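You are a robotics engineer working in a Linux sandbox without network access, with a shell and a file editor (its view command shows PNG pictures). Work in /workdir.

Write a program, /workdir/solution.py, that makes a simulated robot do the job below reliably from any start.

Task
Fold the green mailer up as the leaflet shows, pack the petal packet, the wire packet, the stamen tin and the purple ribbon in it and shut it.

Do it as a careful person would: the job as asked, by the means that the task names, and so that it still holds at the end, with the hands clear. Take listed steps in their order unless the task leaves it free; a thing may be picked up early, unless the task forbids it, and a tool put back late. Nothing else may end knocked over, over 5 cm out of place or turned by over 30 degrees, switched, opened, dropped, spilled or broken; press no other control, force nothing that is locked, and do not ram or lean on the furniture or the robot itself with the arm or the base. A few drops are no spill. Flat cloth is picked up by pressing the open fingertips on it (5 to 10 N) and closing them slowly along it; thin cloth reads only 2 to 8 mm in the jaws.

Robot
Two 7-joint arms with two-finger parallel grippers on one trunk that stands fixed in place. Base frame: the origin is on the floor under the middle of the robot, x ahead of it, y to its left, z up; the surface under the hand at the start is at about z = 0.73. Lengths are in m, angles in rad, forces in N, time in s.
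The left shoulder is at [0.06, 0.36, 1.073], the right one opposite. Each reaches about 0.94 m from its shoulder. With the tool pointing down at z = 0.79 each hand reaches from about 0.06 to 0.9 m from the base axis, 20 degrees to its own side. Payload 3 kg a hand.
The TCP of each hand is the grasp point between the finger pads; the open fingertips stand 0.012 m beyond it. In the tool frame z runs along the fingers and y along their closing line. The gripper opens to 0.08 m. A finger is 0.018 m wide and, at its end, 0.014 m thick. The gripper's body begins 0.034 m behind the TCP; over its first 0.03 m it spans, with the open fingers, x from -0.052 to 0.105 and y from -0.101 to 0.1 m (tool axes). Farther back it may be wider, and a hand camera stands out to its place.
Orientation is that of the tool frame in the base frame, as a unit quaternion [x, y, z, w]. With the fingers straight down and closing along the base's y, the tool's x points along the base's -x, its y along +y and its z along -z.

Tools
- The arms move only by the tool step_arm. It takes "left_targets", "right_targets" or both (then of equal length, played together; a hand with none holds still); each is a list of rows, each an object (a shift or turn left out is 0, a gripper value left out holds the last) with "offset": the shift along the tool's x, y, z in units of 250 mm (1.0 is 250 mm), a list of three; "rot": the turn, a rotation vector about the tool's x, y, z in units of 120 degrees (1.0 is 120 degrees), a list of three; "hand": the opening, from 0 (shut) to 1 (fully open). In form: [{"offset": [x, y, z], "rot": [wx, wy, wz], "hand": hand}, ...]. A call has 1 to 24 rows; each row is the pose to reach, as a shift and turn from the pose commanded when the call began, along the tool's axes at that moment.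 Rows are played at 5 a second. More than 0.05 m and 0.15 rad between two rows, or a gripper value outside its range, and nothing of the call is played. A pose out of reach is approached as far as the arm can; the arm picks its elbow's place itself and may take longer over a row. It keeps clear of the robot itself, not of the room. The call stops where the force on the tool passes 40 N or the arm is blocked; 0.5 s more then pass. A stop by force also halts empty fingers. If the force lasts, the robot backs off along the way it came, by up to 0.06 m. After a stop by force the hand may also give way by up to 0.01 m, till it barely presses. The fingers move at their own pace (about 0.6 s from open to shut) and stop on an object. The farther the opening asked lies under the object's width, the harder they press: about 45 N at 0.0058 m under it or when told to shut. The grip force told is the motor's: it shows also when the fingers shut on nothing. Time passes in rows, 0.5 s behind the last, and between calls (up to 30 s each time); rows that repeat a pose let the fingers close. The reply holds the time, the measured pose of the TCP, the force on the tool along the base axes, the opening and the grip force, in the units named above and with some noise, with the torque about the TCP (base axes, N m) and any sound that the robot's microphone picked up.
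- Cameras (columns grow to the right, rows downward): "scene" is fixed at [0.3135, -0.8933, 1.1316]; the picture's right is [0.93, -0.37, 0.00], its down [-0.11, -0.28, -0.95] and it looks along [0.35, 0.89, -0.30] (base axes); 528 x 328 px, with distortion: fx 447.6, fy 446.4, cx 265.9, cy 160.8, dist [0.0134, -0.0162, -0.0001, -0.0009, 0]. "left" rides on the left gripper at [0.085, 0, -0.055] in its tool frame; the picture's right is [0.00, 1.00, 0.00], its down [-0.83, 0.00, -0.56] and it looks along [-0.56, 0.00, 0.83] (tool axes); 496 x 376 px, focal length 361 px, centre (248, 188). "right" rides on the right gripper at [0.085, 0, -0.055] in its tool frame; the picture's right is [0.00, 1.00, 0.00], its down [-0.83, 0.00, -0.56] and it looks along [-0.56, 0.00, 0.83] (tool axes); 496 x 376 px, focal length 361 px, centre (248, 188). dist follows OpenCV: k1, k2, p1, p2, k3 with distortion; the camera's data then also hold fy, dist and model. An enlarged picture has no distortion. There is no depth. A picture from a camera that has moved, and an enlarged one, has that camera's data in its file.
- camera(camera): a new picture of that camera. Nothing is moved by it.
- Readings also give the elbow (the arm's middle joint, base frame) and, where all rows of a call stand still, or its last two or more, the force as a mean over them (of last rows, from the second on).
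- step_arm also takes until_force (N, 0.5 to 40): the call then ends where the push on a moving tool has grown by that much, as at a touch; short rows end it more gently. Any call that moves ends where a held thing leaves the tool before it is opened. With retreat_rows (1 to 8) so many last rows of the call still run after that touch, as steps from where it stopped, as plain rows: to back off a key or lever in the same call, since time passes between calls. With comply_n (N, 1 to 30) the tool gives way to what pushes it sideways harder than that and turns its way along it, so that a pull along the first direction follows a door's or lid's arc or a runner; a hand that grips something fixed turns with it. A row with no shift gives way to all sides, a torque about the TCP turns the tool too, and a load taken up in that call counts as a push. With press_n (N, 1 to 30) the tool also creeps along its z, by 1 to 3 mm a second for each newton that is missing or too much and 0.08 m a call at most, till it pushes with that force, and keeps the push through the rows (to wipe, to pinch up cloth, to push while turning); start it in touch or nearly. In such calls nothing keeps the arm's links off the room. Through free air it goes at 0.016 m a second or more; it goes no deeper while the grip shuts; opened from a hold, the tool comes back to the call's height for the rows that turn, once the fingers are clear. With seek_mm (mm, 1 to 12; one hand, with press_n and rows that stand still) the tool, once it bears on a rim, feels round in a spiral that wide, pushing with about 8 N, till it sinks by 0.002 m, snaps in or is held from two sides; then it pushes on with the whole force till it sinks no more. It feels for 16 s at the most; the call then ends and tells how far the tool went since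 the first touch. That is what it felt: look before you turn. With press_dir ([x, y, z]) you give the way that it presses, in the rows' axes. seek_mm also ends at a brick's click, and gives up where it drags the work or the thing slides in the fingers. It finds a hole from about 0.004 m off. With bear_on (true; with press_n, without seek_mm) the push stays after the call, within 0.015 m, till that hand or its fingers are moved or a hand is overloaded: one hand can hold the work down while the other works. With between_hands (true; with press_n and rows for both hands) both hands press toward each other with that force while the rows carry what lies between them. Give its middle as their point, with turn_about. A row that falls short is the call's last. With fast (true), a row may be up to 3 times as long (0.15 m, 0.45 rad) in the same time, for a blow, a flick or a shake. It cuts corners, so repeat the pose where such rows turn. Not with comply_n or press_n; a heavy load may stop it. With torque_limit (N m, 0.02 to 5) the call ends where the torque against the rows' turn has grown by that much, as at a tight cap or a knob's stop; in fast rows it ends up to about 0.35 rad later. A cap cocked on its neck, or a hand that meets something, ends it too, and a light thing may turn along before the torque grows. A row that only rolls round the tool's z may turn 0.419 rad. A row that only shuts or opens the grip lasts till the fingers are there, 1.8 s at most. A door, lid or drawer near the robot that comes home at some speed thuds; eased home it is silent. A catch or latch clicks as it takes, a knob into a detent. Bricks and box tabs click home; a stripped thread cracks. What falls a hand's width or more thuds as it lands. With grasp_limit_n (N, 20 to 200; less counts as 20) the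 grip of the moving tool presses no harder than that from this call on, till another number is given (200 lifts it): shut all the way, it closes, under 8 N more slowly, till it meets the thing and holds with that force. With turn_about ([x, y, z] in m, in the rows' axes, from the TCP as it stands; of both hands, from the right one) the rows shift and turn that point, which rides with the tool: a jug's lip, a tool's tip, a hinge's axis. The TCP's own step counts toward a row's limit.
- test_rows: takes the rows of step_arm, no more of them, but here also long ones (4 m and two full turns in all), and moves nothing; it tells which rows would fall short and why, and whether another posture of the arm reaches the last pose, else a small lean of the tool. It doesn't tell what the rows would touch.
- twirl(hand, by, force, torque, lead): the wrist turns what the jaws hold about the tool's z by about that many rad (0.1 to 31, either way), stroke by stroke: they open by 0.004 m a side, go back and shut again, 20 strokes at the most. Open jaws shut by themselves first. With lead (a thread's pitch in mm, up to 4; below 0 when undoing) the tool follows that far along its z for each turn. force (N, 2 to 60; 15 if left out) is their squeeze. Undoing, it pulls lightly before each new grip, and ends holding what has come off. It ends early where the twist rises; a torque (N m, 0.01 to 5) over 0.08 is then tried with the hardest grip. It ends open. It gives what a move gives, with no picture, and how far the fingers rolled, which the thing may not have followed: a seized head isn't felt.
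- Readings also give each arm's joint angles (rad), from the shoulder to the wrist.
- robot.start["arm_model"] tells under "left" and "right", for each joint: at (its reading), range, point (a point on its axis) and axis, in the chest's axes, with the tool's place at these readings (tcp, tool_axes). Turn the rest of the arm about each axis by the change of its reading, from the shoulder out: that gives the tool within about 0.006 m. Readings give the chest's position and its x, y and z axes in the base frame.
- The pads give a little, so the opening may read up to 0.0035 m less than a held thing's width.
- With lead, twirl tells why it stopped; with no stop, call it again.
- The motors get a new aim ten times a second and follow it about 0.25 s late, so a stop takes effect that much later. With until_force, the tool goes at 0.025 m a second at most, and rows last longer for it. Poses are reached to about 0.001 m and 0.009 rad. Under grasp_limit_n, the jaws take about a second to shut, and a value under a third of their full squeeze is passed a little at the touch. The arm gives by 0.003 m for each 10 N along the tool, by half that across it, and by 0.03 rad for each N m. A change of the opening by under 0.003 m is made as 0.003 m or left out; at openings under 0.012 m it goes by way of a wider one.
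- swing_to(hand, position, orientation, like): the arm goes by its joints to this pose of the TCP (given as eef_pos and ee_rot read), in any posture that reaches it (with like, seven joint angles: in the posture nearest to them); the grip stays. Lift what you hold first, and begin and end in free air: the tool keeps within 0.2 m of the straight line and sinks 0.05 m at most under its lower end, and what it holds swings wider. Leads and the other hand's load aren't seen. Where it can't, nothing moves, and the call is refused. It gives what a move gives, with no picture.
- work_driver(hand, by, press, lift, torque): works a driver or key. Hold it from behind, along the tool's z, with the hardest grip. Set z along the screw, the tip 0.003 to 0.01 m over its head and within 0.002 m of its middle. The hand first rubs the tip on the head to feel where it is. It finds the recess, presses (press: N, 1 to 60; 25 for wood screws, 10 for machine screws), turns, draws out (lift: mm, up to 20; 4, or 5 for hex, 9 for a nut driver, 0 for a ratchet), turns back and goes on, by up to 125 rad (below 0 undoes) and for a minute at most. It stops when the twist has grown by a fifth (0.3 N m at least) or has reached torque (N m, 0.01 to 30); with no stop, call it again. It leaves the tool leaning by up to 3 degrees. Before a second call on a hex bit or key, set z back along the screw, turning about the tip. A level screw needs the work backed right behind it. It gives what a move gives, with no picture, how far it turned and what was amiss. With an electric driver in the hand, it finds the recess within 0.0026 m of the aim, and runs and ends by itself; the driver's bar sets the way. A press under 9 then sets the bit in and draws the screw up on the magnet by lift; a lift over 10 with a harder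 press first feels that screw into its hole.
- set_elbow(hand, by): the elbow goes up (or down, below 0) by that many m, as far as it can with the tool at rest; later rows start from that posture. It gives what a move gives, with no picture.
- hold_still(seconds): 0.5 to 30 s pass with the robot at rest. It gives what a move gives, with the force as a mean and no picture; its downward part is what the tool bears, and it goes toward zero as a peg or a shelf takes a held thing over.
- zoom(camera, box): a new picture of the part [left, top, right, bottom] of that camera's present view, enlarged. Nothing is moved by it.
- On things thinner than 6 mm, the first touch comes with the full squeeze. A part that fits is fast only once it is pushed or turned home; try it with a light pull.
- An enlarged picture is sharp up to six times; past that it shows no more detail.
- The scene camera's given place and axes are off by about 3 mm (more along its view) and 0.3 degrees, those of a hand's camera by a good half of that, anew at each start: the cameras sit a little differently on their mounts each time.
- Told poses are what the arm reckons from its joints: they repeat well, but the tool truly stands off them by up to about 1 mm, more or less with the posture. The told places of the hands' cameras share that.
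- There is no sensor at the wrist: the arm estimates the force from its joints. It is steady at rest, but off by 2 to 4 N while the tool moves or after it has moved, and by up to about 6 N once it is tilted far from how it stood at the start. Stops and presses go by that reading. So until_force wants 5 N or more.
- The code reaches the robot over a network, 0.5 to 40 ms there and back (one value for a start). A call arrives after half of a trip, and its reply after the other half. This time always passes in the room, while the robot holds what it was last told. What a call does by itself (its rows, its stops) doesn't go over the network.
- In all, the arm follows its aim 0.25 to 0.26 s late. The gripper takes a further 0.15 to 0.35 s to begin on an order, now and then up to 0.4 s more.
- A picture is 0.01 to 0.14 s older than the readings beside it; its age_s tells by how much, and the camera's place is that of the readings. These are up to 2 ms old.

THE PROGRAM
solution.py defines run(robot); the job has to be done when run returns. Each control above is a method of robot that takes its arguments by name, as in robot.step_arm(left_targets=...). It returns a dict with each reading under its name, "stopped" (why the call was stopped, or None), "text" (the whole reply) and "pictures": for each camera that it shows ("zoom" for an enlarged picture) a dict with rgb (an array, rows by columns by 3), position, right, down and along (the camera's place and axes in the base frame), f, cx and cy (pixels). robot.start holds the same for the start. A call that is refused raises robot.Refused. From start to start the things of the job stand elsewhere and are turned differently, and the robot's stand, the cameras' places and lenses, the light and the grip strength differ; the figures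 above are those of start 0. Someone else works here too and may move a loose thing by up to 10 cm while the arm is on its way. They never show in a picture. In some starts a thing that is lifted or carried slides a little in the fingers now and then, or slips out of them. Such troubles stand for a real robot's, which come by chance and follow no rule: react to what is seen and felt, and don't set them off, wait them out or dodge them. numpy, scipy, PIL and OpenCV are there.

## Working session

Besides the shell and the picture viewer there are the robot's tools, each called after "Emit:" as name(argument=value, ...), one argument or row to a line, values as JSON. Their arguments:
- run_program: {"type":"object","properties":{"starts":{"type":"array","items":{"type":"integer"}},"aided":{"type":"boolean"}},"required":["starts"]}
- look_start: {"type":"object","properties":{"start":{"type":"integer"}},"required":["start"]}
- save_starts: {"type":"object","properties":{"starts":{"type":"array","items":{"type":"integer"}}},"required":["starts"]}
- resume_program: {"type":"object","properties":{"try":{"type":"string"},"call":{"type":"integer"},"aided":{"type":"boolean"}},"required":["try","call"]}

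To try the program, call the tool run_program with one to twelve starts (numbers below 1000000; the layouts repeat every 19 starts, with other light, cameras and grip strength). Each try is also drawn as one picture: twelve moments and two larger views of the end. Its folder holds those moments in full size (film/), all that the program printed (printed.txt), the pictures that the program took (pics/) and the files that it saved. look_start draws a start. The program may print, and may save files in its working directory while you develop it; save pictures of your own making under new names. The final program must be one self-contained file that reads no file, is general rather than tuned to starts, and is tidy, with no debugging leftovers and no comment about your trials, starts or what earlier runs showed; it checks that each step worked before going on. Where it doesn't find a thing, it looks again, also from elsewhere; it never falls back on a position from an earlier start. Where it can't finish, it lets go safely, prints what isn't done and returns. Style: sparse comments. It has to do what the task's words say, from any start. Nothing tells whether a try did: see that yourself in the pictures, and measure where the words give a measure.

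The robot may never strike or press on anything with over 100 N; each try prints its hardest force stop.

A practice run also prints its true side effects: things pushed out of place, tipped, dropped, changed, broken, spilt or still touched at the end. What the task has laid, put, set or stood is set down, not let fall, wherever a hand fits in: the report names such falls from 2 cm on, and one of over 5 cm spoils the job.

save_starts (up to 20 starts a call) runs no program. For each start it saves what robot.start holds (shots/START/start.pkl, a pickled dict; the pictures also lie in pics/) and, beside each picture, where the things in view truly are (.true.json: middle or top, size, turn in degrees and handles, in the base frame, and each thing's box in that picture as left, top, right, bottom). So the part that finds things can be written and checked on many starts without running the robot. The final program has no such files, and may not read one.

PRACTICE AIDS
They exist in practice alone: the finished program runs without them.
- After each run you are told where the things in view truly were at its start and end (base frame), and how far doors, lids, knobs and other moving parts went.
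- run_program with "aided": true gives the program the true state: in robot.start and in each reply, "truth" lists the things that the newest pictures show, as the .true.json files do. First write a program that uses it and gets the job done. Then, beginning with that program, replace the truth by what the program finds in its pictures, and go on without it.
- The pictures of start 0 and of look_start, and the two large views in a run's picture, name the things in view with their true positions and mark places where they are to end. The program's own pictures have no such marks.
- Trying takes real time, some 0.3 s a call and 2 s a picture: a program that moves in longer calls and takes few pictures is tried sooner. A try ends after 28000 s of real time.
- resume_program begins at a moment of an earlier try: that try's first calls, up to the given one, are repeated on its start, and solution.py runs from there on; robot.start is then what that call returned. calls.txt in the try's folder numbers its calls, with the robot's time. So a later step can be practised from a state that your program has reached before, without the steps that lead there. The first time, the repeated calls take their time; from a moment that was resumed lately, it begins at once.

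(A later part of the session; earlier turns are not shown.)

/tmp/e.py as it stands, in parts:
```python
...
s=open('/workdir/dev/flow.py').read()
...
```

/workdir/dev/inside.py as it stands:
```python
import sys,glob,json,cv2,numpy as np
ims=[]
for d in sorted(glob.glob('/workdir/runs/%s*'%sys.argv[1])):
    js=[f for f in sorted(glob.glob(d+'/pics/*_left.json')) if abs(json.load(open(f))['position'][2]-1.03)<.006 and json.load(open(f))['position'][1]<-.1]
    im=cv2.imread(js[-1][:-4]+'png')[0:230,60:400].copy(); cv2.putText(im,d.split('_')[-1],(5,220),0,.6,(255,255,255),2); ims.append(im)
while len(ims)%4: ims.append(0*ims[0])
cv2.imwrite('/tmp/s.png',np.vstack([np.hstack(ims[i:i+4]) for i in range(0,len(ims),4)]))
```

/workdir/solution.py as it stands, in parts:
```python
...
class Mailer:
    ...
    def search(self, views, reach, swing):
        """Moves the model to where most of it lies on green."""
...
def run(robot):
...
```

View /tmp/s.png

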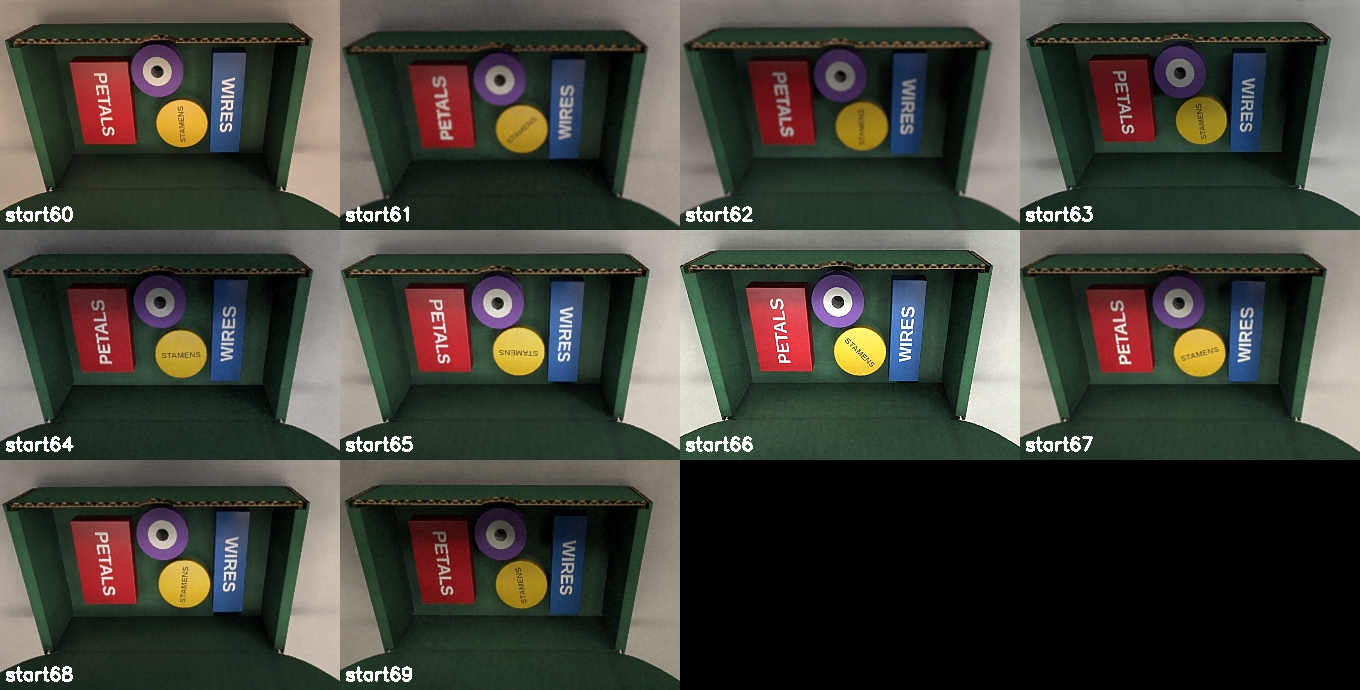

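View /workdir/runs/092_start64/film.png

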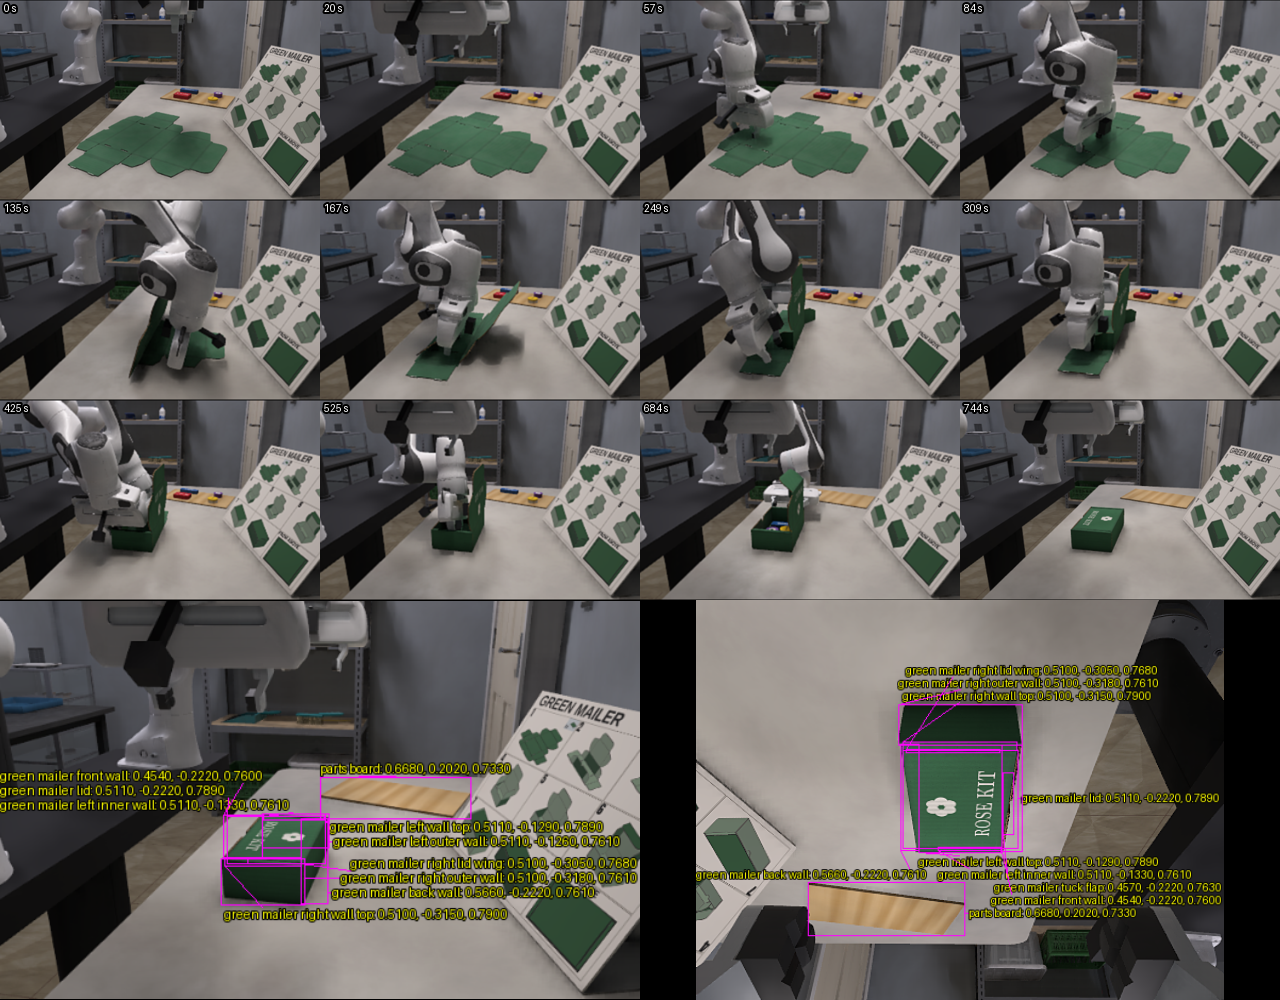

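Emit:
run_program(
  starts=[70,71,72,73,74,75,76,77,78],
  aided=false,
)

```text
start 70: the program ran to its end; ended at 636 s after 328 calls; force stops 0; side effects: none; picture: runs/093_start70/film.png
truly, at the start (base frame, m): green mailer middle [0.42, -0.12, 0.731], turned -90.0 degrees; petal packet middle [0.396, 0.345, 0.745], turned 83.0 degrees; green mailer inside top [0.424, -0.12, 0.733], turned -90.0 degrees; wire packet middle [0.481, 0.335, 0.744], turned 83.0 degrees; stamen tin middle [0.38, 0.206, 0.745], turned -7.0 degrees; purple ribbon middle [0.464, 0.196, 0.745], turned 173.0 degrees; green mailer lid middle [0.589, -0.121, 0.731], turned to -0.0 degrees (shut 90.0, open 0.0); green mailer right lid wing middle [0.59, -0.227, 0.731], turned to 0.0 degrees (shut 90.0, open 0.0); green mailer back wall middle [0.506, -0.12, 0.731], turned to -0.0 degrees (shut 90.0, open 0.0); green mailer tuck flap middle [0.67, -0.121, 0.731], turned to -0.0 degrees (shut 90.0, open 0.0); green mailer right back ear middle [0.504, -0.238, 0.731], turned to 0.0 degrees (shut 90.0, open 0.0); green mailer left lid wing middle [0.591, -0.015, 0.731], turned to 0.0 degrees (shut 90.0, open 0.0); green mailer left back ear middle [0.505, -0.003, 0.731], turned to 0.0 degrees (shut 90.0, open 0.0); green mailer right outer wall middle [0.419, -0.245, 0.731], turned to -0.0 degrees (shut 90.0, open 0.0); parts board middle [0.429, 0.281, 0.733], turned -7.0 degrees; green mailer right wall top middle [0.419, -0.277, 0.731], turned to 0.0 degrees (shut 90.0, open 0.0)
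truly, at the end (base frame, m): green mailer left wall top middle [0.512, -0.127, 0.789], turned to 93.7 degrees (shut 90.0, open 0.0); green mailer right wall top middle [0.511, -0.312, 0.79], turned to 86.7 degrees (shut 90.0, open 0.0); green mailer left outer wall middle [0.512, -0.124, 0.761], turned to 89.5 degrees (shut 90.0, open 0.0); green mailer left lid wing middle [0.512, -0.137, 0.768], turned to 95.3 degrees (shut 90.0, open 0.0); green mailer right outer wall middle [0.511, -0.316, 0.761], turned to 89.5 degrees (shut 90.0, open 0.0); green mailer right lid wing middle [0.511, -0.303, 0.768], turned to 93.4 degrees (shut 90.0, open 0.0); green mailer right inner wall middle [0.511, -0.309, 0.761], turned to 92.6 degrees (shut 90.0, open 0.0); green mailer left inner wall middle [0.512, -0.131, 0.761], turned to 85.6 degrees (shut 90.0, open 0.0); green mailer lid middle [0.512, -0.22, 0.789], turned to 89.3 degrees (shut 90.0, open 0.0); green mailer tuck flap middle [0.458, -0.219, 0.763], turned to 90.3 degrees (shut 90.0, open 0.0); green mailer back wall middle [0.568, -0.22, 0.761], turned to 91.1 degrees (shut 90.0, open 0.0); green mailer front wall middle [0.455, -0.219, 0.76], turned to 89.3 degrees (shut 90.0, open 0.0); leaflet middle [0.842, 0.0, 0.863], turned -90.0 degrees; parts board middle [0.429, 0.281, 0.733], turned -7.0 degrees
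truly, parts that move: green mailer lid turns from 90 (shut) to 0 (open) degrees: -0 at the start, -4.7 to 89.3 on the way, 89.3 at the end; green mailer right lid wing turns from 90 (shut) to 0 (open) degrees: 0 at the start, 0 to 160.4 on the way, 93.4 at the end; green mailer back wall turns from 90 (shut) to 0 (open) degrees: -0 at the start, -0 to 160 on the way, 91.1 at the end; green mailer tuck flap turns from 90 (shut) to 0 (open) degrees: -0 at the start, -0 to 109.9 on the way, 90.3 at the end; green mailer right back ear turns from 90 (shut) to 0 (open) degrees: 0 at the start, -71.1 to 154.4 on the way, 89.5 at the end; green mailer left lid wing turns from 90 (shut) to 0 (open) degrees: 0 at the start, 0 to 162.2 on the way, 95.3 at the end; green mailer left back ear turns from 90 (shut) to 0 (open) degrees: 0 at the start, -71.1 to 159.5 on the way, 89.5 at the end; green mailer right outer wall turns from 90 (shut) to 0 (open) degrees: -0 at the start, -0 to 90.4 on the way, 89.5 at the end
The mailer is folded, packed and shut.

start 71: the program ran to its end; ended at 657 s after 344 calls; force stops 0; side effects: none; picture: runs/093_start71/film.png
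truly, at the start (base frame, m): green mailer middle [0.395, -0.201, 0.731], turned -75.0 degrees; petal packet middle [0.615, 0.079, 0.745], turned -162.0 degrees; green mailer inside top [0.399, -0.2, 0.733], turned -75.0 degrees; wire packet middle [0.589, 0.16, 0.744], turned -162.0 degrees; stamen tin middle [0.748, 0.122, 0.745], turned 108.0 degrees; purple ribbon middle [0.722, 0.203, 0.745], turned -72.0 degrees; green mailer right lid wing middle [0.587, -0.257, 0.731], turned to 0.0 degrees (shut 90.0, open 0.0); green mailer right back ear middle [0.507, -0.292, 0.731], turned to 0.0 degrees (shut 90.0, open 0.0); parts board middle [0.66, 0.136, 0.733], turned 108.0 degrees; leaflet middle [0.839, -0.375, 0.863], turned -100.0 degrees; green mailer lid middle [0.558, -0.156, 0.731], turned to -0.0 degrees (shut 90.0, open 0.0); green mailer tuck flap middle [0.636, -0.134, 0.731], turned to -0.0 degrees (shut 90.0, open 0.0); green mailer back wall middle [0.478, -0.178, 0.731], turned to -0.0 degrees (shut 90.0, open 0.0); green mailer right outer wall middle [0.428, -0.321, 0.731], turned to -0.0 degrees (shut 90.0, open 0.0); green mailer right wall top middle [0.437, -0.353, 0.731], turned to 0.0 degrees (shut 90.0, open 0.0); green mailer right inner wall middle [0.445, -0.383, 0.731], turned to 0.0 degrees (shut 90.0, open 0.0)
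truly, at the end (base frame, m): green mailer right wall top middle [0.51, -0.331, 0.79], turned to 87.9 degrees (shut 90.0, open 0.0); green mailer left wall top middle [0.51, -0.145, 0.789], turned to 93.4 degrees (shut 90.0, open 0.0); green mailer left outer wall middle [0.51, -0.142, 0.761], turned to 89.5 degrees (shut 90.0, open 0.0); green mailer right outer wall middle [0.51, -0.334, 0.761], turned to 89.5 degrees (shut 90.0, open 0.0); green mailer left lid wing middle [0.51, -0.156, 0.767], turned to 95.6 degrees (shut 90.0, open 0.0); green mailer right lid wing middle [0.51, -0.321, 0.767], turned to 94.6 degrees (shut 90.0, open 0.0); green mailer right inner wall middle [0.51, -0.327, 0.761], turned to 91.4 degrees (shut 90.0, open 0.0); green mailer left inner wall middle [0.51, -0.149, 0.761], turned to 85.9 degrees (shut 90.0, open 0.0); green mailer lid middle [0.51, -0.238, 0.788], turned to 90.5 degrees (shut 90.0, open 0.0); parts board middle [0.66, 0.136, 0.733], turned 108.0 degrees; green mailer tuck flap middle [0.456, -0.238, 0.761], turned to 89.1 degrees (shut 90.0, open 0.0); green mailer back wall middle [0.566, -0.238, 0.761], turned to 91.1 degrees (shut 90.0, open 0.0); green mailer front wall middle [0.453, -0.238, 0.76], turned to 89.2 degrees (shut 90.0, open 0.0); leaflet middle [0.839, -0.375, 0.863], turned -100.0 degrees
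truly, parts that move: green mailer right lid wing turns from 90 (shut) to 0 (open) degrees: 0 at the start, 0 to 159.2 on the way, 94.6 at the end; green mailer right back ear turns from 90 (shut) to 0 (open) degrees: 0 at the start, -74 to 153.3 on the way, 89.5 at the end; green mailer lid turns from 90 (shut) to 0 (open) degrees: -0 at the start, -5.2 to 90.5 on the way, 90.5 at the end; green mailer tuck flap turns from 90 (shut) to 0 (open) degrees: -0 at the start, -0 to 108.6 on the way, 89.1 at the end; green mailer back wall turns from 90 (shut) to 0 (open) degrees: -0 at the start, -0 to 160.9 on the way, 91.1 at the end; green mailer right outer wall turns from 90 (shut) to 0 (open) degrees: -0 at the start, -0 to 90 on the way, 89.5 at the end; green mailer right wall top turns from 90 (shut) to 0 (open) degrees: 0 at the start, 0 to 98 on the way, 87.9 at the end; green mailer right inner wall turns from 90 (shut) to 0 (open) degrees: 0 at the start, 0 to 108.4 on the way, 91.4 at the end
The mailer is folded, packed and shut.

start 72: the program ran to its end; ended at 647 s after 336 calls; force stops 0; side effects: none; picture: runs/093_start72/film.png
truly, at the start (base frame, m): green mailer middle [0.496, -0.225, 0.731], turned -74.0 degrees; petal packet middle [0.674, 0.201, 0.745], turned -16.0 degrees; green mailer inside top [0.499, -0.224, 0.733], turned -74.0 degrees; wire packet middle [0.65, 0.119, 0.744], turned -16.0 degrees; stamen tin middle [0.539, 0.24, 0.745], turned -106.0 degrees; purple ribbon middle [0.516, 0.158, 0.745], turned 74.0 degrees; green mailer back wall middle [0.578, -0.201, 0.731], turned to -0.0 degrees (shut 90.0, open 0.0); green mailer lid middle [0.659, -0.178, 0.731], turned to -0.0 degrees (shut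 90.0, open 0.0); green mailer right back ear middle [0.609, -0.314, 0.731], turned to 0.0 degrees (shut 90.0, open 0.0); green mailer right lid wing middle [0.689, -0.279, 0.731], turned to 0.0 degrees (shut 90.0, open 0.0); green mailer left back ear middle [0.544, -0.089, 0.731], turned to 0.0 degrees (shut 90.0, open 0.0); green mailer right outer wall middle [0.53, -0.345, 0.731], turned to -0.0 degrees (shut 90.0, open 0.0); green mailer left lid wing middle [0.63, -0.076, 0.731], turned to 0.0 degrees (shut 90.0, open 0.0); green mailer tuck flap middle [0.736, -0.156, 0.731], turned to -0.0 degrees (shut 90.0, open 0.0); green mailer right wall top middle [0.539, -0.376, 0.731], turned to 0.0 degrees (shut 90.0, open 0.0); green mailer left outer wall middle [0.461, -0.105, 0.731], turned to -0.0 degrees (shut 90.0, open 0.0)
truly, at the end (base frame, m): green mailer left wall top middle [0.508, -0.129, 0.789], turned to 93.0 degrees (shut 90.0, open 0.0); green mailer right wall top middle [0.505, -0.314, 0.79], turned to 87.7 degrees (shut 90.0, open 0.0); green mailer left outer wall middle [0.508, -0.125, 0.761], turned to 89.5 degrees (shut 90.0, open 0.0); green mailer right outer wall middle [0.505, -0.317, 0.761], turned to 89.5 degrees (shut 90.0, open 0.0); green mailer left lid wing middle [0.507, -0.138, 0.768], turned to 94.4 degrees (shut 90.0, open 0.0); green mailer right lid wing middle [0.505, -0.304, 0.768], turned to 95.5 degrees (shut 90.0, open 0.0); green mailer right inner wall middle [0.505, -0.31, 0.761], turned to 91.6 degrees (shut 90.0, open 0.0); green mailer left inner wall middle [0.508, -0.132, 0.761], turned to 86.2 degrees (shut 90.0, open 0.0); green mailer lid middle [0.507, -0.221, 0.789], turned to 89.4 degrees (shut 90.0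, open 0.0); parts board middle [0.605, 0.179, 0.733], turned -106.0 degrees; green mailer tuck flap middle [0.452, -0.221, 0.763], turned to 90.2 degrees (shut 90.0, open 0.0); green mailer front wall middle [0.45, -0.221, 0.76], turned to 89.1 degrees (shut 90.0, open 0.0); green mailer back wall middle [0.562, -0.222, 0.761], turned to 91.2 degrees (shut 90.0, open 0.0)
truly, parts that move: green mailer back wall turns from 90 (shut) to 0 (open) degrees: -0 at the start, -0 to 160.4 on the way, 91.2 at the end; green mailer lid turns from 90 (shut) to 0 (open) degrees: -0 at the start, -5.1 to 89.4 on the way, 89.4 at the end; green mailer right back ear turns from 90 (shut) to 0 (open) degrees: 0 at the start, -72.2 to 148.9 on the way, 89.5 at the end; green mailer right lid wing turns from 90 (shut) to 0 (open) degrees: 0 at the start, 0 to 160.6 on the way, 95.5 at the end; green mailer left back ear turns from 90 (shut) to 0 (open) degrees: 0 at the start, -72.2 to 153.7 on the way, 89.5 at the end; green mailer right outer wall turns from 90 (shut) to 0 (open) degrees: -0 at the start, -0 to 90.2 on the way, 89.5 at the end; green mailer left lid wing turns from 90 (shut) to 0 (open) degrees: 0 at the start, 0 to 159 on the way, 94.4 at the end; green mailer tuck flap turns from 90 (shut) to 0 (open) degrees: -0 at the start, -0 to 102.6 on the way, 90.2 at the end
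The mailer is folded, packed and shut.

start 73: the program ran to its end; ended at 664 s after 340 calls; force stops 0; side effects: none; picture: runs/093_start73/film.png
truly, at the start (base frame, m): green mailer middle [0.536, -0.187, 0.731], turned -86.0 degrees; petal packet middle [0.84, 0.08, 0.745], turned -87.0 degrees; green mailer inside top [0.54, -0.187, 0.733], turned -86.0 degrees; wire packet middle [0.755, 0.075, 0.744], turned -87.0 degrees; stamen tin middle [0.833, 0.219, 0.745], turned -177.0 degrees; purple ribbon middle [0.748, 0.215, 0.745], turned 3.0 degrees; green mailer left inner wall middle [0.523, 0.001, 0.731], turned to 0.0 degrees (shut 90.0, open 0.0); green mailer right outer wall middle [0.545, -0.312, 0.731], turned to -0.0 degrees (shut 90.0, open 0.0); green mailer right front ear middle [0.461, -0.31, 0.731], turned to -0.0 degrees (shut 90.0, open 0.0); green mailer right wall top middle [0.547, -0.344, 0.731], turned to 0.0 degrees (shut 90.0, open 0.0); green mailer front wall middle [0.451, -0.193, 0.731], turned to -0.0 degrees (shut 90.0, open 0.0); green mailer right back ear middle [0.629, -0.298, 0.731], turned to 0.0 degrees (shut 90.0, open 0.0); green mailer left wall top middle [0.525, -0.03, 0.731], turned to 0.0 degrees (shut 90.0, open 0.0); green mailer right inner wall middle [0.55, -0.376, 0.731], turned to 0.0 degrees (shut 90.0, open 0.0); green mailer back wall middle [0.622, -0.181, 0.731], turned to -0.0 degrees (shut 90.0, open 0.0); green mailer left outer wall middle [0.528, -0.063, 0.731], turned to -0.0 degrees (shut 90.0, open 0.0)
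truly, at the end (base frame, m): green mailer right wall top middle [0.506, -0.335, 0.79], turned to 86.8 degrees (shut 90.0, open 0.0); green mailer left wall top middle [0.514, -0.15, 0.789], turned to 93.6 degrees (shut 90.0, open 0.0); green mailer right outer wall middle [0.506, -0.339, 0.761], turned to 89.5 degrees (shut 90.0, open 0.0); green mailer right lid wing middle [0.506, -0.325, 0.768], turned to 94.5 degrees (shut 90.0, open 0.0); green mailer left outer wall middle [0.514, -0.147, 0.761], turned to 89.5 degrees (shut 90.0, open 0.0); green mailer left lid wing middle [0.513, -0.16, 0.768], turned to 93.6 degrees (shut 90.0, open 0.0); green mailer right inner wall middle [0.506, -0.331, 0.761], turned to 92.4 degrees (shut 90.0, open 0.0); green mailer left inner wall middle [0.514, -0.154, 0.761], turned to 85.7 degrees (shut 90.0, open 0.0); green mailer lid middle [0.51, -0.243, 0.789], turned to 89.6 degrees (shut 90.0, open 0.0); green mailer tuck flap middle [0.456, -0.24, 0.762], turned to 90.0 degrees (shut 90.0, open 0.0); green mailer back wall middle [0.566, -0.245, 0.761], turned to 91.2 degrees (shut 90.0, open 0.0); green mailer front wall middle [0.453, -0.24, 0.76], turned to 89.2 degrees (shut 90.0, open 0.0); parts board middle [0.797, 0.137, 0.733], turned -177.0 degrees
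truly, parts that move: green mailer left inner wall turns from 90 (shut) to 0 (open) degrees: 0 at the start, 0 to 107.8 on the way, 85.7 at the end; green mailer right outer wall turns from 90 (shut) to 0 (open) degrees: -0 at the start, -0 to 90.4 on the way, 89.5 at the end; green mailer right front ear turns from 90 (shut) to 0 (open) degrees: -0 at the start, -17.9 to 149.6 on the way, 89.5 at the end; green mailer right wall top turns from 90 (shut) to 0 (open) degrees: 0 at the start, 0 to 98.1 on the way, 86.8 at the end; green mailer front wall turns from 90 (shut) to 0 (open) degrees: -0 at the start, -2.1 to 142.8 on the way, 89.2 at the end; green mailer right back ear turns from 90 (shut) to 0 (open) degrees: 0 at the start, -70 to 153.6 on the way, 89.5 at the end; green mailer left wall top turns from 90 (shut) to 0 (open) degrees: 0 at the start, -0.5 to 98.2 on the way, 93.6 at the end; green mailer right inner wall turns from 90 (shut) to 0 (open) degrees: 0 at the start, 0 to 103.3 on the way, 92.4 at the end
trying to pack the purple ribbon: a hand was stopped: stopped in row 11 (left hand): the held thing left the tool; the commanded pose is now the
The mailer is folded, packed and shut.

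start 74: the program ran to its end; ended at 647 s after 342 calls; force stops 2, the hardest at 40 N; side effects: none; picture: runs/093_start74/film.png
truly, at the start (base frame, m): green mailer middle [0.511, -0.173, 0.731], turned -108.0 degrees; petal packet middle [0.616, 0.2, 0.745], turned 162.0 degrees; green mailer inside top [0.515, -0.174, 0.733], turned -108.0 degrees; wire packet middle [0.643, 0.28, 0.744], turned 162.0 degrees; stamen tin middle [0.749, 0.155, 0.745], turned 72.0 degrees; purple ribbon middle [0.776, 0.236, 0.745], turned -108.0 degrees; green mailer front wall middle [0.43, -0.147, 0.731], turned to 0.0 degrees (shut 90.0, open 0.0); green mailer left outer wall middle [0.549, -0.054, 0.731], turned to -0.0 degrees (shut 90.0, open 0.0); green mailer left front ear middle [0.467, -0.036, 0.731], turned to -0.0 degrees (shut 90.0, open 0.0); green mailer back wall middle [0.593, -0.199, 0.731], turned to -0.0 degrees (shut 90.0, open 0.0); green mailer left wall top middle [0.559, -0.023, 0.731], turned to 0.0 degrees (shut 90.0, open 0.0); green mailer left back ear middle [0.627, -0.087, 0.731], turned to 0.0 degrees (shut 90.0, open 0.0); green mailer left inner wall middle [0.569, 0.007, 0.731], turned to 0.0 degrees (shut 90.0, open 0.0); green mailer right outer wall middle [0.473, -0.292, 0.731], turned to -0.0 degrees (shut 90.0, open 0.0); green mailer right front ear middle [0.396, -0.259, 0.731], turned to -0.0 degrees (shut 90.0, open 0.0); green mailer right back ear middle [0.556, -0.31, 0.731], turned to 0.0 degrees (shut 90.0, open 0.0)
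truly, at the end (base frame, m): green mailer left wall top middle [0.51, -0.128, 0.789], turned to 93.4 degrees (shut 90.0, open 0.0); green mailer right wall top middle [0.509, -0.313, 0.79], turned to 86.3 degrees (shut 90.0, open 0.0); green mailer left outer wall middle [0.51, -0.124, 0.761], turned to 89.5 degrees (shut 90.0, open 0.0); green mailer left lid wing middle [0.51, -0.138, 0.768], turned to 95.6 degrees (shut 90.0, open 0.0); green mailer right outer wall middle [0.509, -0.316, 0.761], turned to 89.5 degrees (shut 90.0, open 0.0); green mailer right lid wing middle [0.509, -0.303, 0.768], turned to 93.9 degrees (shut 90.0, open 0.0); green mailer left inner wall middle [0.51, -0.131, 0.761], turned to 85.9 degrees (shut 90.0, open 0.0); green mailer right inner wall middle [0.509, -0.309, 0.761], turned to 93.0 degrees (shut 90.0, open 0.0); green mailer lid middle [0.51, -0.22, 0.789], turned to 89.5 degrees (shut 90.0, open 0.0); green mailer tuck flap middle [0.456, -0.22, 0.763], turned to 90.1 degrees (shut 90.0, open 0.0); green mailer back wall middle [0.565, -0.221, 0.761], turned to 91.1 degrees (shut 90.0, open 0.0); green mailer front wall middle [0.453, -0.22, 0.76], turned to 89.2 degrees (shut 90.0, open 0.0); parts board middle [0.685, 0.219, 0.733], turned 72.0 degrees
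truly, parts that move: green mailer front wall turns from 90 (shut) to 0 (open) degrees: 0 at the start, -1.8 to 142.6 on the way, 89.2 at the end; green mailer left outer wall turns from 90 (shut) to 0 (open) degrees: -0 at the start, -0 to 90.4 on the way, 89.5 at the end; green mailer left front ear turns from 90 (shut) to 0 (open) degrees: -0 at the start, -17.3 to 148.9 on the way, 89.5 at the end; green mailer back wall turns from 90 (shut) to 0 (open) degrees: -0 at the start, -0 to 159.6 on the way, 91.1 at the end; green mailer left wall top turns from 90 (shut) to 0 (open) degrees: 0 at the start, -0.5 to 98.2 on the way, 93.4 at the end; green mailer left back ear turns from 90 (shut) to 0 (open) degrees: 0 at the start, -69.9 to 158.2 on the way, 89.5 at the end; green mailer left inner wall turns from 90 (shut) to 0 (open) degrees: 0 at the start, 0 to 107.6 on the way, 85.9 at the end; green mailer right outer wall turns from 90 (shut) to 0 (open) degrees: -0 at the start, -0 to 90.4 on the way, 89.5 at the end
trying to lift the front wall: a hand was stopped: stopped in row 6 (right hand): the force on the tool passed its limit at 40 N (the reading
trying to lift the front wall: a hand was stopped: stopped in row 3 (right hand): the force on the tool passed its limit at 40 N (the reading
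The mailer is folded, packed and shut.

start 75: the program ran to its end; ended at 732 s after 392 calls; force stops 1, the hardest at 40 N; side effects: none; picture: runs/093_start75/film.png
truly, at the start (base frame, m): green mailer middle [0.428, -0.243, 0.731], turned -65.0 degrees; petal packet middle [0.606, 0.288, 0.745], turned 66.0 degrees; green mailer inside top [0.432, -0.241, 0.733], turned -65.0 degrees; wire packet middle [0.684, 0.253, 0.744], turned 66.0 degrees; stamen tin middle [0.549, 0.161, 0.745], turned -24.0 degrees; purple ribbon middle [0.626, 0.126, 0.745], turned 156.0 degrees; green mailer right lid wing middle [0.627, -0.266, 0.731], turned to 0.0 degrees (shut 90.0, open 0.0); green mailer lid middle [0.581, -0.171, 0.731], turned to -0.0 degrees (shut 90.0, open 0.0); green mailer right back ear middle [0.554, -0.313, 0.731], turned to 0.0 degrees (shut 90.0, open 0.0); green mailer back wall middle [0.505, -0.206, 0.731], turned to -0.0 degrees (shut 90.0, open 0.0); green mailer tuck flap middle [0.654, -0.136, 0.731], turned to -0.0 degrees (shut 90.0, open 0.0); parts board middle [0.618, 0.217, 0.733], turned -24.0 degrees; green mailer right outer wall middle [0.481, -0.356, 0.731], turned to -0.0 degrees (shut 90.0, open 0.0); green mailer left lid wing middle [0.537, -0.075, 0.731], turned to 0.0 degrees (shut 90.0, open 0.0); green mailer right wall top middle [0.495, -0.385, 0.731], turned to 0.0 degrees (shut 90.0, open 0.0); leaflet middle [0.879, -0.207, 0.863], turned -100.0 degrees
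truly, at the end (base frame, m): green mailer right wall top middle [0.509, -0.312, 0.79], turned to 87.0 degrees (shut 90.0, open 0.0); green mailer left wall top middle [0.509, -0.126, 0.789], turned to 93.7 degrees (shut 90.0, open 0.0); green mailer right outer wall middle [0.509, -0.315, 0.761], turned to 89.5 degrees (shut 90.0, open 0.0); green mailer left outer wall middle [0.509, -0.123, 0.761], turned to 89.5 degrees (shut 90.0, open 0.0); green mailer right lid wing middle [0.509, -0.301, 0.767], turned to 96.0 degrees (shut 90.0, open 0.0); green mailer left lid wing middle [0.509, -0.136, 0.767], turned to 93.9 degrees (shut 90.0, open 0.0); green mailer right inner wall middle [0.509, -0.308, 0.761], turned to 92.3 degrees (shut 90.0, open 0.0); green mailer left inner wall middle [0.509, -0.13, 0.761], turned to 85.6 degrees (shut 90.0, open 0.0); green mailer lid middle [0.509, -0.219, 0.788], turned to 90.1 degrees (shut 90.0, open 0.0); green mailer tuck flap middle [0.455, -0.219, 0.761], turned to 89.5 degrees (shut 90.0, open 0.0); green mailer back wall middle [0.565, -0.219, 0.761], turned to 91.2 degrees (shut 90.0, open 0.0); green mailer front wall middle [0.452, -0.219, 0.76], turned to 89.1 degrees (shut 90.0, open 0.0); parts board middle [0.618, 0.217, 0.733], turned -24.0 degrees
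truly, parts that move: green mailer right lid wing turns from 90 (shut) to 0 (open) degrees: 0 at the start, 0 to 161.7 on the way, 96 at the end; green mailer lid turns from 90 (shut) to 0 (open) degrees: -0 at the start, -4.4 to 90.1 on the way, 90.1 at the end; green mailer right back ear turns from 90 (shut) to 0 (open) degrees: 0 at the start, -72.7 to 153.5 on the way, 89.5 at the end; green mailer back wall turns from 90 (shut) to 0 (open) degrees: -0 at the start, -0 to 160.5 on the way, 91.2 at the end; green mailer tuck flap turns from 90 (shut) to 0 (open) degrees: -0 at the start, -0 to 104 on the way, 89.5 at the end; green mailer right outer wall turns from 90 (shut) to 0 (open) degrees: -0 at the start, -0 to 90.5 on the way, 89.5 at the end; green mailer left lid wing turns from 90 (shut) to 0 (open) degrees: 0 at the start, 0 to 158.3 on the way, 93.9 at the end; green mailer right wall top turns from 90 (shut) to 0 (open) degrees: 0 at the start, -0.1 to 98 on the way, 87 at the end
trying to lift the front wall: a hand was stopped: stopped in row 1 (left hand): the force on the tool passed its limit at 40 N (the readings
trying to pack the petal packet: a hand was stopped: stopped in row 15 (left hand): the held thing left the tool; the commanded pose is now the
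The mailer is folded, packed and shut.

start 76: the program ran to its end; ended at 654 s after 338 calls; force stops 1, the hardest at 40 N; side effects: none; picture: runs/093_start76/film.png
truly, at the start (base frame, m): green mailer middle [0.522, -0.161, 0.731], turned -87.0 degrees; petal packet middle [0.67, 0.237, 0.745], turned 120.0 degrees; green mailer inside top [0.526, -0.161, 0.733], turned -87.0 degrees; wire packet middle [0.743, 0.28, 0.744], turned 120.0 degrees; stamen tin middle [0.741, 0.117, 0.745], turned 30.0 degrees; purple ribbon middle [0.814, 0.16, 0.745], turned -150.0 degrees; green mailer back wall middle [0.608, -0.156, 0.731], turned to -0.0 degrees (shut 90.0, open 0.0); green mailer right back ear middle [0.613, -0.273, 0.731], turned to 0.0 degrees (shut 90.0, open 0.0); green mailer right outer wall middle [0.529, -0.286, 0.731], turned to -0.0 degrees (shut 90.0, open 0.0); green mailer lid middle [0.691, -0.151, 0.731], turned to -0.0 degrees (shut 90.0, open 0.0); green mailer right lid wing middle [0.698, -0.257, 0.731], turned to 0.0 degrees (shut 90.0, open 0.0); green mailer right wall top middle [0.531, -0.318, 0.731], turned to 0.0 degrees (shut 90.0, open 0.0); green mailer front wall middle [0.437, -0.166, 0.731], turned to 0.0 degrees (shut 90.0, open 0.0); green mailer left back ear middle [0.599, -0.039, 0.731], turned to 0.0 degrees (shut 90.0, open 0.0); green mailer right front ear middle [0.445, -0.283, 0.731], turned to -0.0 degrees (shut 90.0, open 0.0); green mailer left outer wall middle [0.515, -0.036, 0.731], turned to -0.0 degrees (shut 90.0, open 0.0)
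truly, at the end (base frame, m): green mailer left wall top middle [0.512, -0.127, 0.789], turned to 93.2 degrees (shut 90.0, open 0.0); green mailer right wall top middle [0.511, -0.312, 0.79], turned to 86.6 degrees (shut 90.0, open 0.0); green mailer left outer wall middle [0.512, -0.123, 0.761], turned to 89.5 degrees (shut 90.0, open 0.0); green mailer right outer wall middle [0.511, -0.315, 0.761], turned to 89.5 degrees (shut 90.0, open 0.0); green mailer left lid wing middle [0.511, -0.136, 0.767], turned to 93.2 degrees (shut 90.0, open 0.0); green mailer right lid wing middle [0.511, -0.302, 0.767], turned to 94.3 degrees (shut 90.0, open 0.0); green mailer right inner wall middle [0.511, -0.308, 0.761], turned to 92.7 degrees (shut 90.0, open 0.0); green mailer left inner wall middle [0.512, -0.13, 0.761], turned to 86.0 degrees (shut 90.0, open 0.0); green mailer lid middle [0.512, -0.219, 0.789], turned to 89.7 degrees (shut 90.0, open 0.0); green mailer tuck flap middle [0.457, -0.219, 0.762], turned to 89.9 degrees (shut 90.0, open 0.0); green mailer back wall middle [0.567, -0.219, 0.761], turned to 91.3 degrees (shut 90.0, open 0.0); green mailer front wall middle [0.454, -0.219, 0.76], turned to 89.1 degrees (shut 90.0, open 0.0); parts board middle [0.734, 0.206, 0.733], turned 30.0 degrees
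truly, parts that move: green mailer back wall turns from 90 (shut) to 0 (open) degrees: -0 at the start, -0 to 160.2 on the way, 91.3 at the end; green mailer right back ear turns from 90 (shut) to 0 (open) degrees: 0 at the start, -71.6 to 149.9 on the way, 89.5 at the end; green mailer right outer wall turns from 90 (shut) to 0 (open) degrees: -0 at the start, -0 to 90.4 on the way, 89.5 at the end; green mailer lid turns from 90 (shut) to 0 (open) degrees: -0 at the start, -4.3 to 89.7 on the way, 89.7 at the end; green mailer right lid wing turns from 90 (shut) to 0 (open) degrees: 0 at the start, 0 to 159.4 on the way, 94.3 at the end; green mailer right wall top turns from 90 (shut) to 0 (open) degrees: 0 at the start, -0.1 to 97.9 on the way, 86.6 at the end; green mailer front wall turns from 90 (shut) to 0 (open) degrees: 0 at the start, -2.2 to 143.2 on the way, 89.1 at the end; green mailer left back ear turns from 90 (shut) to 0 (open) degrees: 0 at the start, -71.6 to 153.7 on the way, 89.5 at the end
trying to lift the front wall: a hand was stopped: stopped in row 4 (right hand): the force on the tool passed its limit at 40 N (the reading
The mailer is folded, packed and shut.

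start 77: the program ran to its end; ended at 637 s after 329 calls; force stops 0; side effects: none; picture: runs/093_start77/film.png
truly, at the start (base frame, m): green mailer middle [0.545, -0.167, 0.731], turned -71.0 degrees; petal packet middle [0.514, 0.221, 0.745], turned 114.0 degrees; green mailer inside top [0.549, -0.166, 0.733], turned -71.0 degrees; wire packet middle [0.592, 0.255, 0.744], turned 114.0 degrees; stamen tin middle [0.571, 0.093, 0.745], turned 24.0 degrees; purple ribbon middle [0.649, 0.127, 0.745], turned -156.0 degrees; parts board middle [0.575, 0.182, 0.733], turned 24.0 degrees; green mailer back wall middle [0.626, -0.14, 0.731], turned to -0.0 degrees (shut 90.0, open 0.0); green mailer front wall middle [0.464, -0.194, 0.731], turned to 0.0 degrees (shut 90.0, open 0.0); green mailer right outer wall middle [0.585, -0.286, 0.731], turned to -0.0 degrees (shut 90.0, open 0.0); green mailer right back ear middle [0.662, -0.252, 0.731], turned to 0.0 degrees (shut 90.0, open 0.0); green mailer left outer wall middle [0.506, -0.049, 0.731], turned to -0.0 degrees (shut 90.0, open 0.0); green mailer left back ear middle [0.588, -0.029, 0.731], turned to 0.0 degrees (shut 90.0, open 0.0); green mailer lid middle [0.706, -0.113, 0.731], turned to -0.0 degrees (shut 90.0, open 0.0); green mailer right wall top middle [0.595, -0.316, 0.731], turned to 0.0 degrees (shut 90.0, open 0.0); green mailer right front ear middle [0.503, -0.305, 0.731], turned to -0.0 degrees (shut 90.0, open 0.0)
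truly, at the end (base frame, m): green mailer right wall top middle [0.51, -0.313, 0.79], turned to 86.1 degrees (shut 90.0, open 0.0); green mailer left wall top middle [0.516, -0.128, 0.789], turned to 93.5 degrees (shut 90.0, open 0.0); green mailer left outer wall middle [0.516, -0.125, 0.761], turned to 89.5 degrees (shut 90.0, open 0.0); green mailer right outer wall middle [0.51, -0.317, 0.761], turned to 89.5 degrees (shut 90.0, open 0.0); green mailer right lid wing middle [0.511, -0.304, 0.767], turned to 94.1 degrees (shut 90.0, open 0.0); green mailer left lid wing middle [0.516, -0.138, 0.767], turned to 96.0 degrees (shut 90.0, open 0.0); green mailer right inner wall middle [0.51, -0.309, 0.761], turned to 93.2 degrees (shut 90.0, open 0.0); green mailer left inner wall middle [0.516, -0.132, 0.761], turned to 85.8 degrees (shut 90.0, open 0.0); parts board middle [0.575, 0.182, 0.733], turned 24.0 degrees; green mailer lid middle [0.514, -0.221, 0.788], turned to 90.1 degrees (shut 90.0, open 0.0); green mailer tuck flap middle [0.459, -0.219, 0.761], turned to 89.5 degrees (shut 90.0, open 0.0); green mailer back wall middle [0.569, -0.222, 0.761], turned to 91.2 degrees (shut 90.0, open 0.0); green mailer front wall middle [0.456, -0.219, 0.76], turned to 89.2 degrees (shut 90.0, open 0.0)
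truly, parts that move: green mailer back wall turns from 90 (shut) to 0 (open) degrees: -0 at the start, -0 to 160 on the way, 91.2 at the end; green mailer front wall turns from 90 (shut) to 0 (open) degrees: 0 at the start, -2.4 to 142.6 on the way, 89.2 at the end; green mailer right outer wall turns from 90 (shut) to 0 (open) degrees: -0 at the start, -0 to 90.4 on the way, 89.5 at the end; green mailer right back ear turns from 90 (shut) to 0 (open) degrees: 0 at the start, -71 to 153.9 on the way, 89.5 at the end; green mailer left outer wall turns from 90 (shut) to 0 (open) degrees: -0 at the start, -0 to 90.4 on the way, 89.5 at the end; green mailer left back ear turns from 90 (shut) to 0 (open) degrees: 0 at the start, -71 to 158.5 on the way, 89.5 at the end; green mailer lid turns from 90 (shut) to 0 (open) degrees: -0 at the start, -4.6 to 90.1 on the way, 90.1 at the end; green mailer right wall top turns from 90 (shut) to 0 (open) degrees: 0 at the start, 0 to 98.1 on the way, 86.1 at the end
The mailer is folded, packed and shut.

start 78: the program ran to its end; ended at 673 s after 356 calls; force stops 1, the hardest at 40 N; side effects: none; picture: runs/093_start78/film.png
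truly, at the start (base frame, m): green mailer middle [0.447, -0.167, 0.731], turned -120.0 degrees; petal packet middle [0.627, 0.223, 0.745], turned -23.0 degrees; green mailer inside top [0.451, -0.169, 0.733], turned -120.0 degrees; wire packet middle [0.594, 0.145, 0.744], turned -23.0 degrees; stamen tin middle [0.498, 0.278, 0.745], turned -113.0 degrees; purple ribbon middle [0.465, 0.199, 0.745], turned 67.0 degrees; green mailer left lid wing middle [0.647, -0.16, 0.731], turned to 0.0 degrees (shut 90.0, open 0.0); leaflet middle [0.866, -0.183, 0.863], turned -90.0 degrees; green mailer left back ear middle [0.578, -0.107, 0.731], turned to 0.0 degrees (shut 90.0, open 0.0); parts board middle [0.557, 0.21, 0.733], turned -113.0 degrees; green mailer lid middle [0.594, -0.251, 0.731], turned to -0.0 degrees (shut 90.0, open 0.0); green mailer tuck flap middle [0.664, -0.291, 0.731], turned to -0.0 degrees (shut 90.0, open 0.0); green mailer back wall middle [0.521, -0.209, 0.731], turned to -0.0 degrees (shut 90.0, open 0.0); green mailer left outer wall middle [0.509, -0.058, 0.731], turned to -0.0 degrees (shut 90.0, open 0.0); green mailer left wall top middle [0.525, -0.03, 0.731], turned to 0.0 degrees (shut 90.0, open 0.0); green mailer left inner wall middle [0.541, -0.003, 0.731], turned to 0.0 degrees (shut 90.0, open 0.0)
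truly, at the end (base frame, m): green mailer middle [0.512, -0.22, 0.731], turned -90.0 degrees; green mailer right wall top middle [0.512, -0.312, 0.79], turned to 87.7 degrees (shut 90.0, open 0.0); green mailer left wall top middle [0.511, -0.127, 0.789], turned to 93.1 degrees (shut 90.0, open 0.0); green mailer right outer wall middle [0.512, -0.316, 0.761], turned to 89.5 degrees (shut 90.0, open 0.0); green mailer right lid wing middle [0.512, -0.302, 0.768], turned to 95.3 degrees (shut 90.0, open 0.0); green mailer left outer wall middle [0.511, -0.124, 0.761], turned to 89.5 degrees (shut 90.0, open 0.0); green mailer left lid wing middle [0.511, -0.137, 0.768], turned to 94.4 degrees (shut 90.0, open 0.0); green mailer right inner wall middle [0.512, -0.309, 0.761], turned to 91.6 degrees (shut 90.0, open 0.0); green mailer left inner wall middle [0.511, -0.131, 0.761], turned to 86.1 degrees (shut 90.0, open 0.0); green mailer lid middle [0.512, -0.22, 0.789], turned to 89.2 degrees (shut 90.0, open 0.0); parts board middle [0.557, 0.21, 0.733], turned -113.0 degrees; green mailer tuck flap middle [0.458, -0.22, 0.763], turned to 90.4 degrees (shut 90.0, open 0.0); green mailer back wall middle [0.568, -0.219, 0.761], turned to 91.2 degrees (shut 90.0, open 0.0); green mailer front wall middle [0.455, -0.22, 0.76], turned to 89.2 degrees (shut 90.0, open 0.0)
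truly, parts that move: green mailer left lid wing turns from 90 (shut) to 0 (open) degrees: 0 at the start, 0 to 159.2 on the way, 94.4 at the end; green mailer left back ear turns from 90 (shut) to 0 (open) degrees: 0 at the start, -73.2 to 156.9 on the way, 89.5 at the end; green mailer lid turns from 90 (shut) to 0 (open) degrees: -0 at the start, -5.3 to 89.2 on the way, 89.2 at the end; green mailer tuck flap turns from 90 (shut) to 0 (open) degrees: -0 at the start, -0 to 107.5 on the way, 90.4 at the end; green mailer back wall turns from 90 (shut) to 0 (open) degrees: -0 at the start, -0 to 160.7 on the way, 91.2 at the end; green mailer left outer wall turns from 90 (shut) to 0 (open) degrees: -0 at the start, -0 to 90.4 on the way, 89.5 at the end; green mailer left wall top turns from 90 (shut) to 0 (open) degrees: 0 at the start, -0.5 to 98.1 on the way, 93.1 at the end; green mailer left inner wall turns from 90 (shut) to 0 (open) degrees: 0 at the start, -0.1 to 107.8 on the way, 86.1 at the end
trying to lift the front wall: a hand was stopped: stopped in row 5 (left hand): the force on the tool passed its limit at 40 N (the readings
The mailer is folded, packed and shut.
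```

```bash
cd /workdir; python3 dev/inside.py 093; cp /tmp/s.png /tmp/s093.png; for s in 73 75; do echo == $s; grep -n -i "held thing" runs/093_start$s/calls.txt | cut -c1-200 | tail -3; done; sed -n 262,285p runs/093_start73/calls.txt | cut -c1-150
```

```text
== 73
== 75
262 495.6 s camera
263 499.4 s step_arm
264 499.4 s camera
265 500.9 s step_arm
266 501.0 s camera
267 504.2 s step_arm
268 505.9 s swing_to
269 505.9 s camera
270 508.4 s step_arm
271 509.7 s step_arm
272 509.8 s camera
273 511.4 s step_arm
274 512.9 s step_arm
275 512.9 s camera
276 514.6 s step_arm
277 515.7 s step_arm
278 517.3 s step_arm
279 518.6 s step_arm
280 518.7 s camera
281 522.2 s step_arm
282 524.5 s step_arm
283 525.9 s step_arm
284 527.5 s step_arm
285 528.9 s step_arm
```

View /tmp/s093.png

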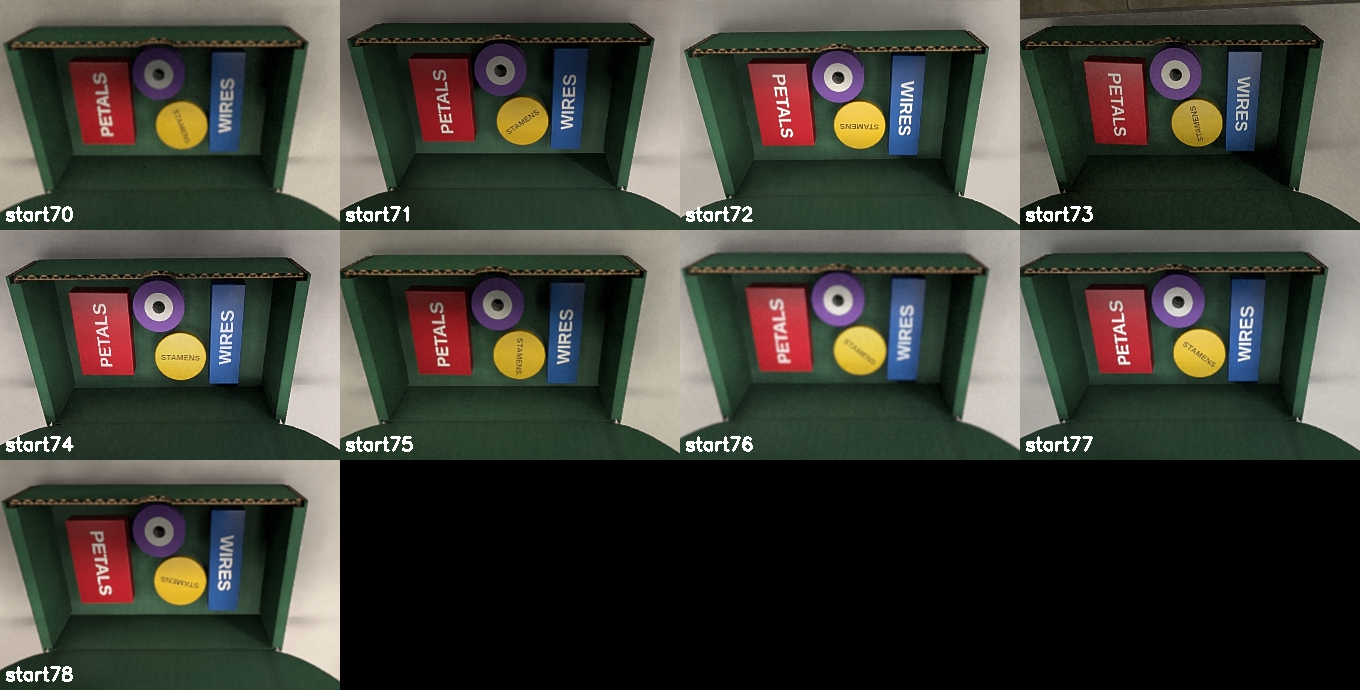

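```bash
cd /workdir; cat > /tmp/a.py <<'E'
import glob,cv2,numpy as np,re
def sheet(run,lo,hi):
    fs=[f for f in sorted(glob.glob('/workdir/runs/%s/pics/*_*.png'%run)) if lo<=int(re.search(r'/(\d+)_\w+.png',f)[1])<=hi]
    out=[]
    for f in fs:
        im=cv2.resize(cv2.imread(f),(220,166)); cv2.putText(im,run[-2:]+' '+f.split('/')[-1][:-4],(3,160),0,.45,(0,255,255),1); out.append(im)
    return out
ims=sheet('093_start73',269,296)+sheet('093_start75',232,275)
ims=ims[:30]
while len(ims)%6: ims.append(0*ims[0])
cv2.imwrite('/tmp/s.png',np.vstack([np.hstack(ims[i:i+6]) for i in range(0,len(ims),6)]))
E
python3 /tmp/a.py; cmp solution.py /tmp/solution_092.py && echo same; grep -nE "open\(|pickle|truth|import " solution.py
```

```text
same
6:import re
7:from collections import Counter, namedtuple
8:from copy import deepcopy
9:from itertools import product
11:import cv2
12:import numpy as np
13:from scipy import ndimage
14:from scipy.optimize import least_squares
15:from scipy.spatial.transform import Rotation
```

View /tmp/s.png

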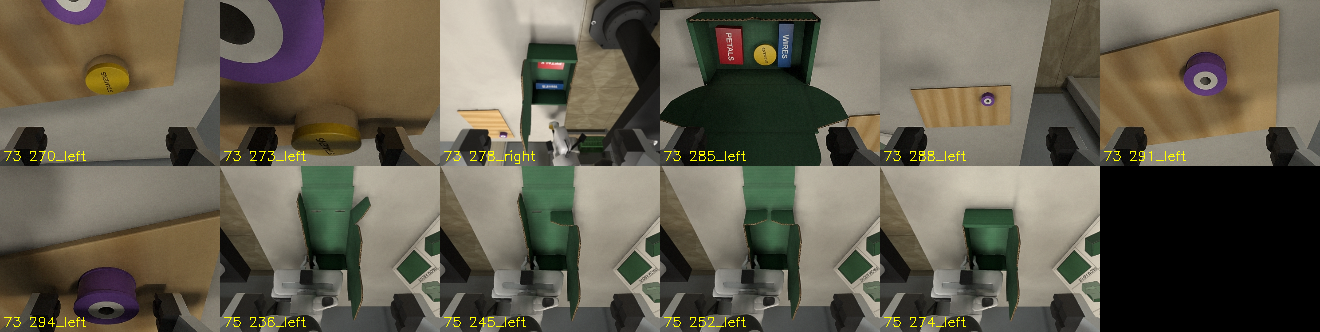

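```bash
cd /workdir; sed -i "s/ims=sheet.*/ims=sheet('093_start73',295,330)+sheet('093_start75',285,345)/" /tmp/a.py; python3 /tmp/a.py
```

```text
(no output)
```

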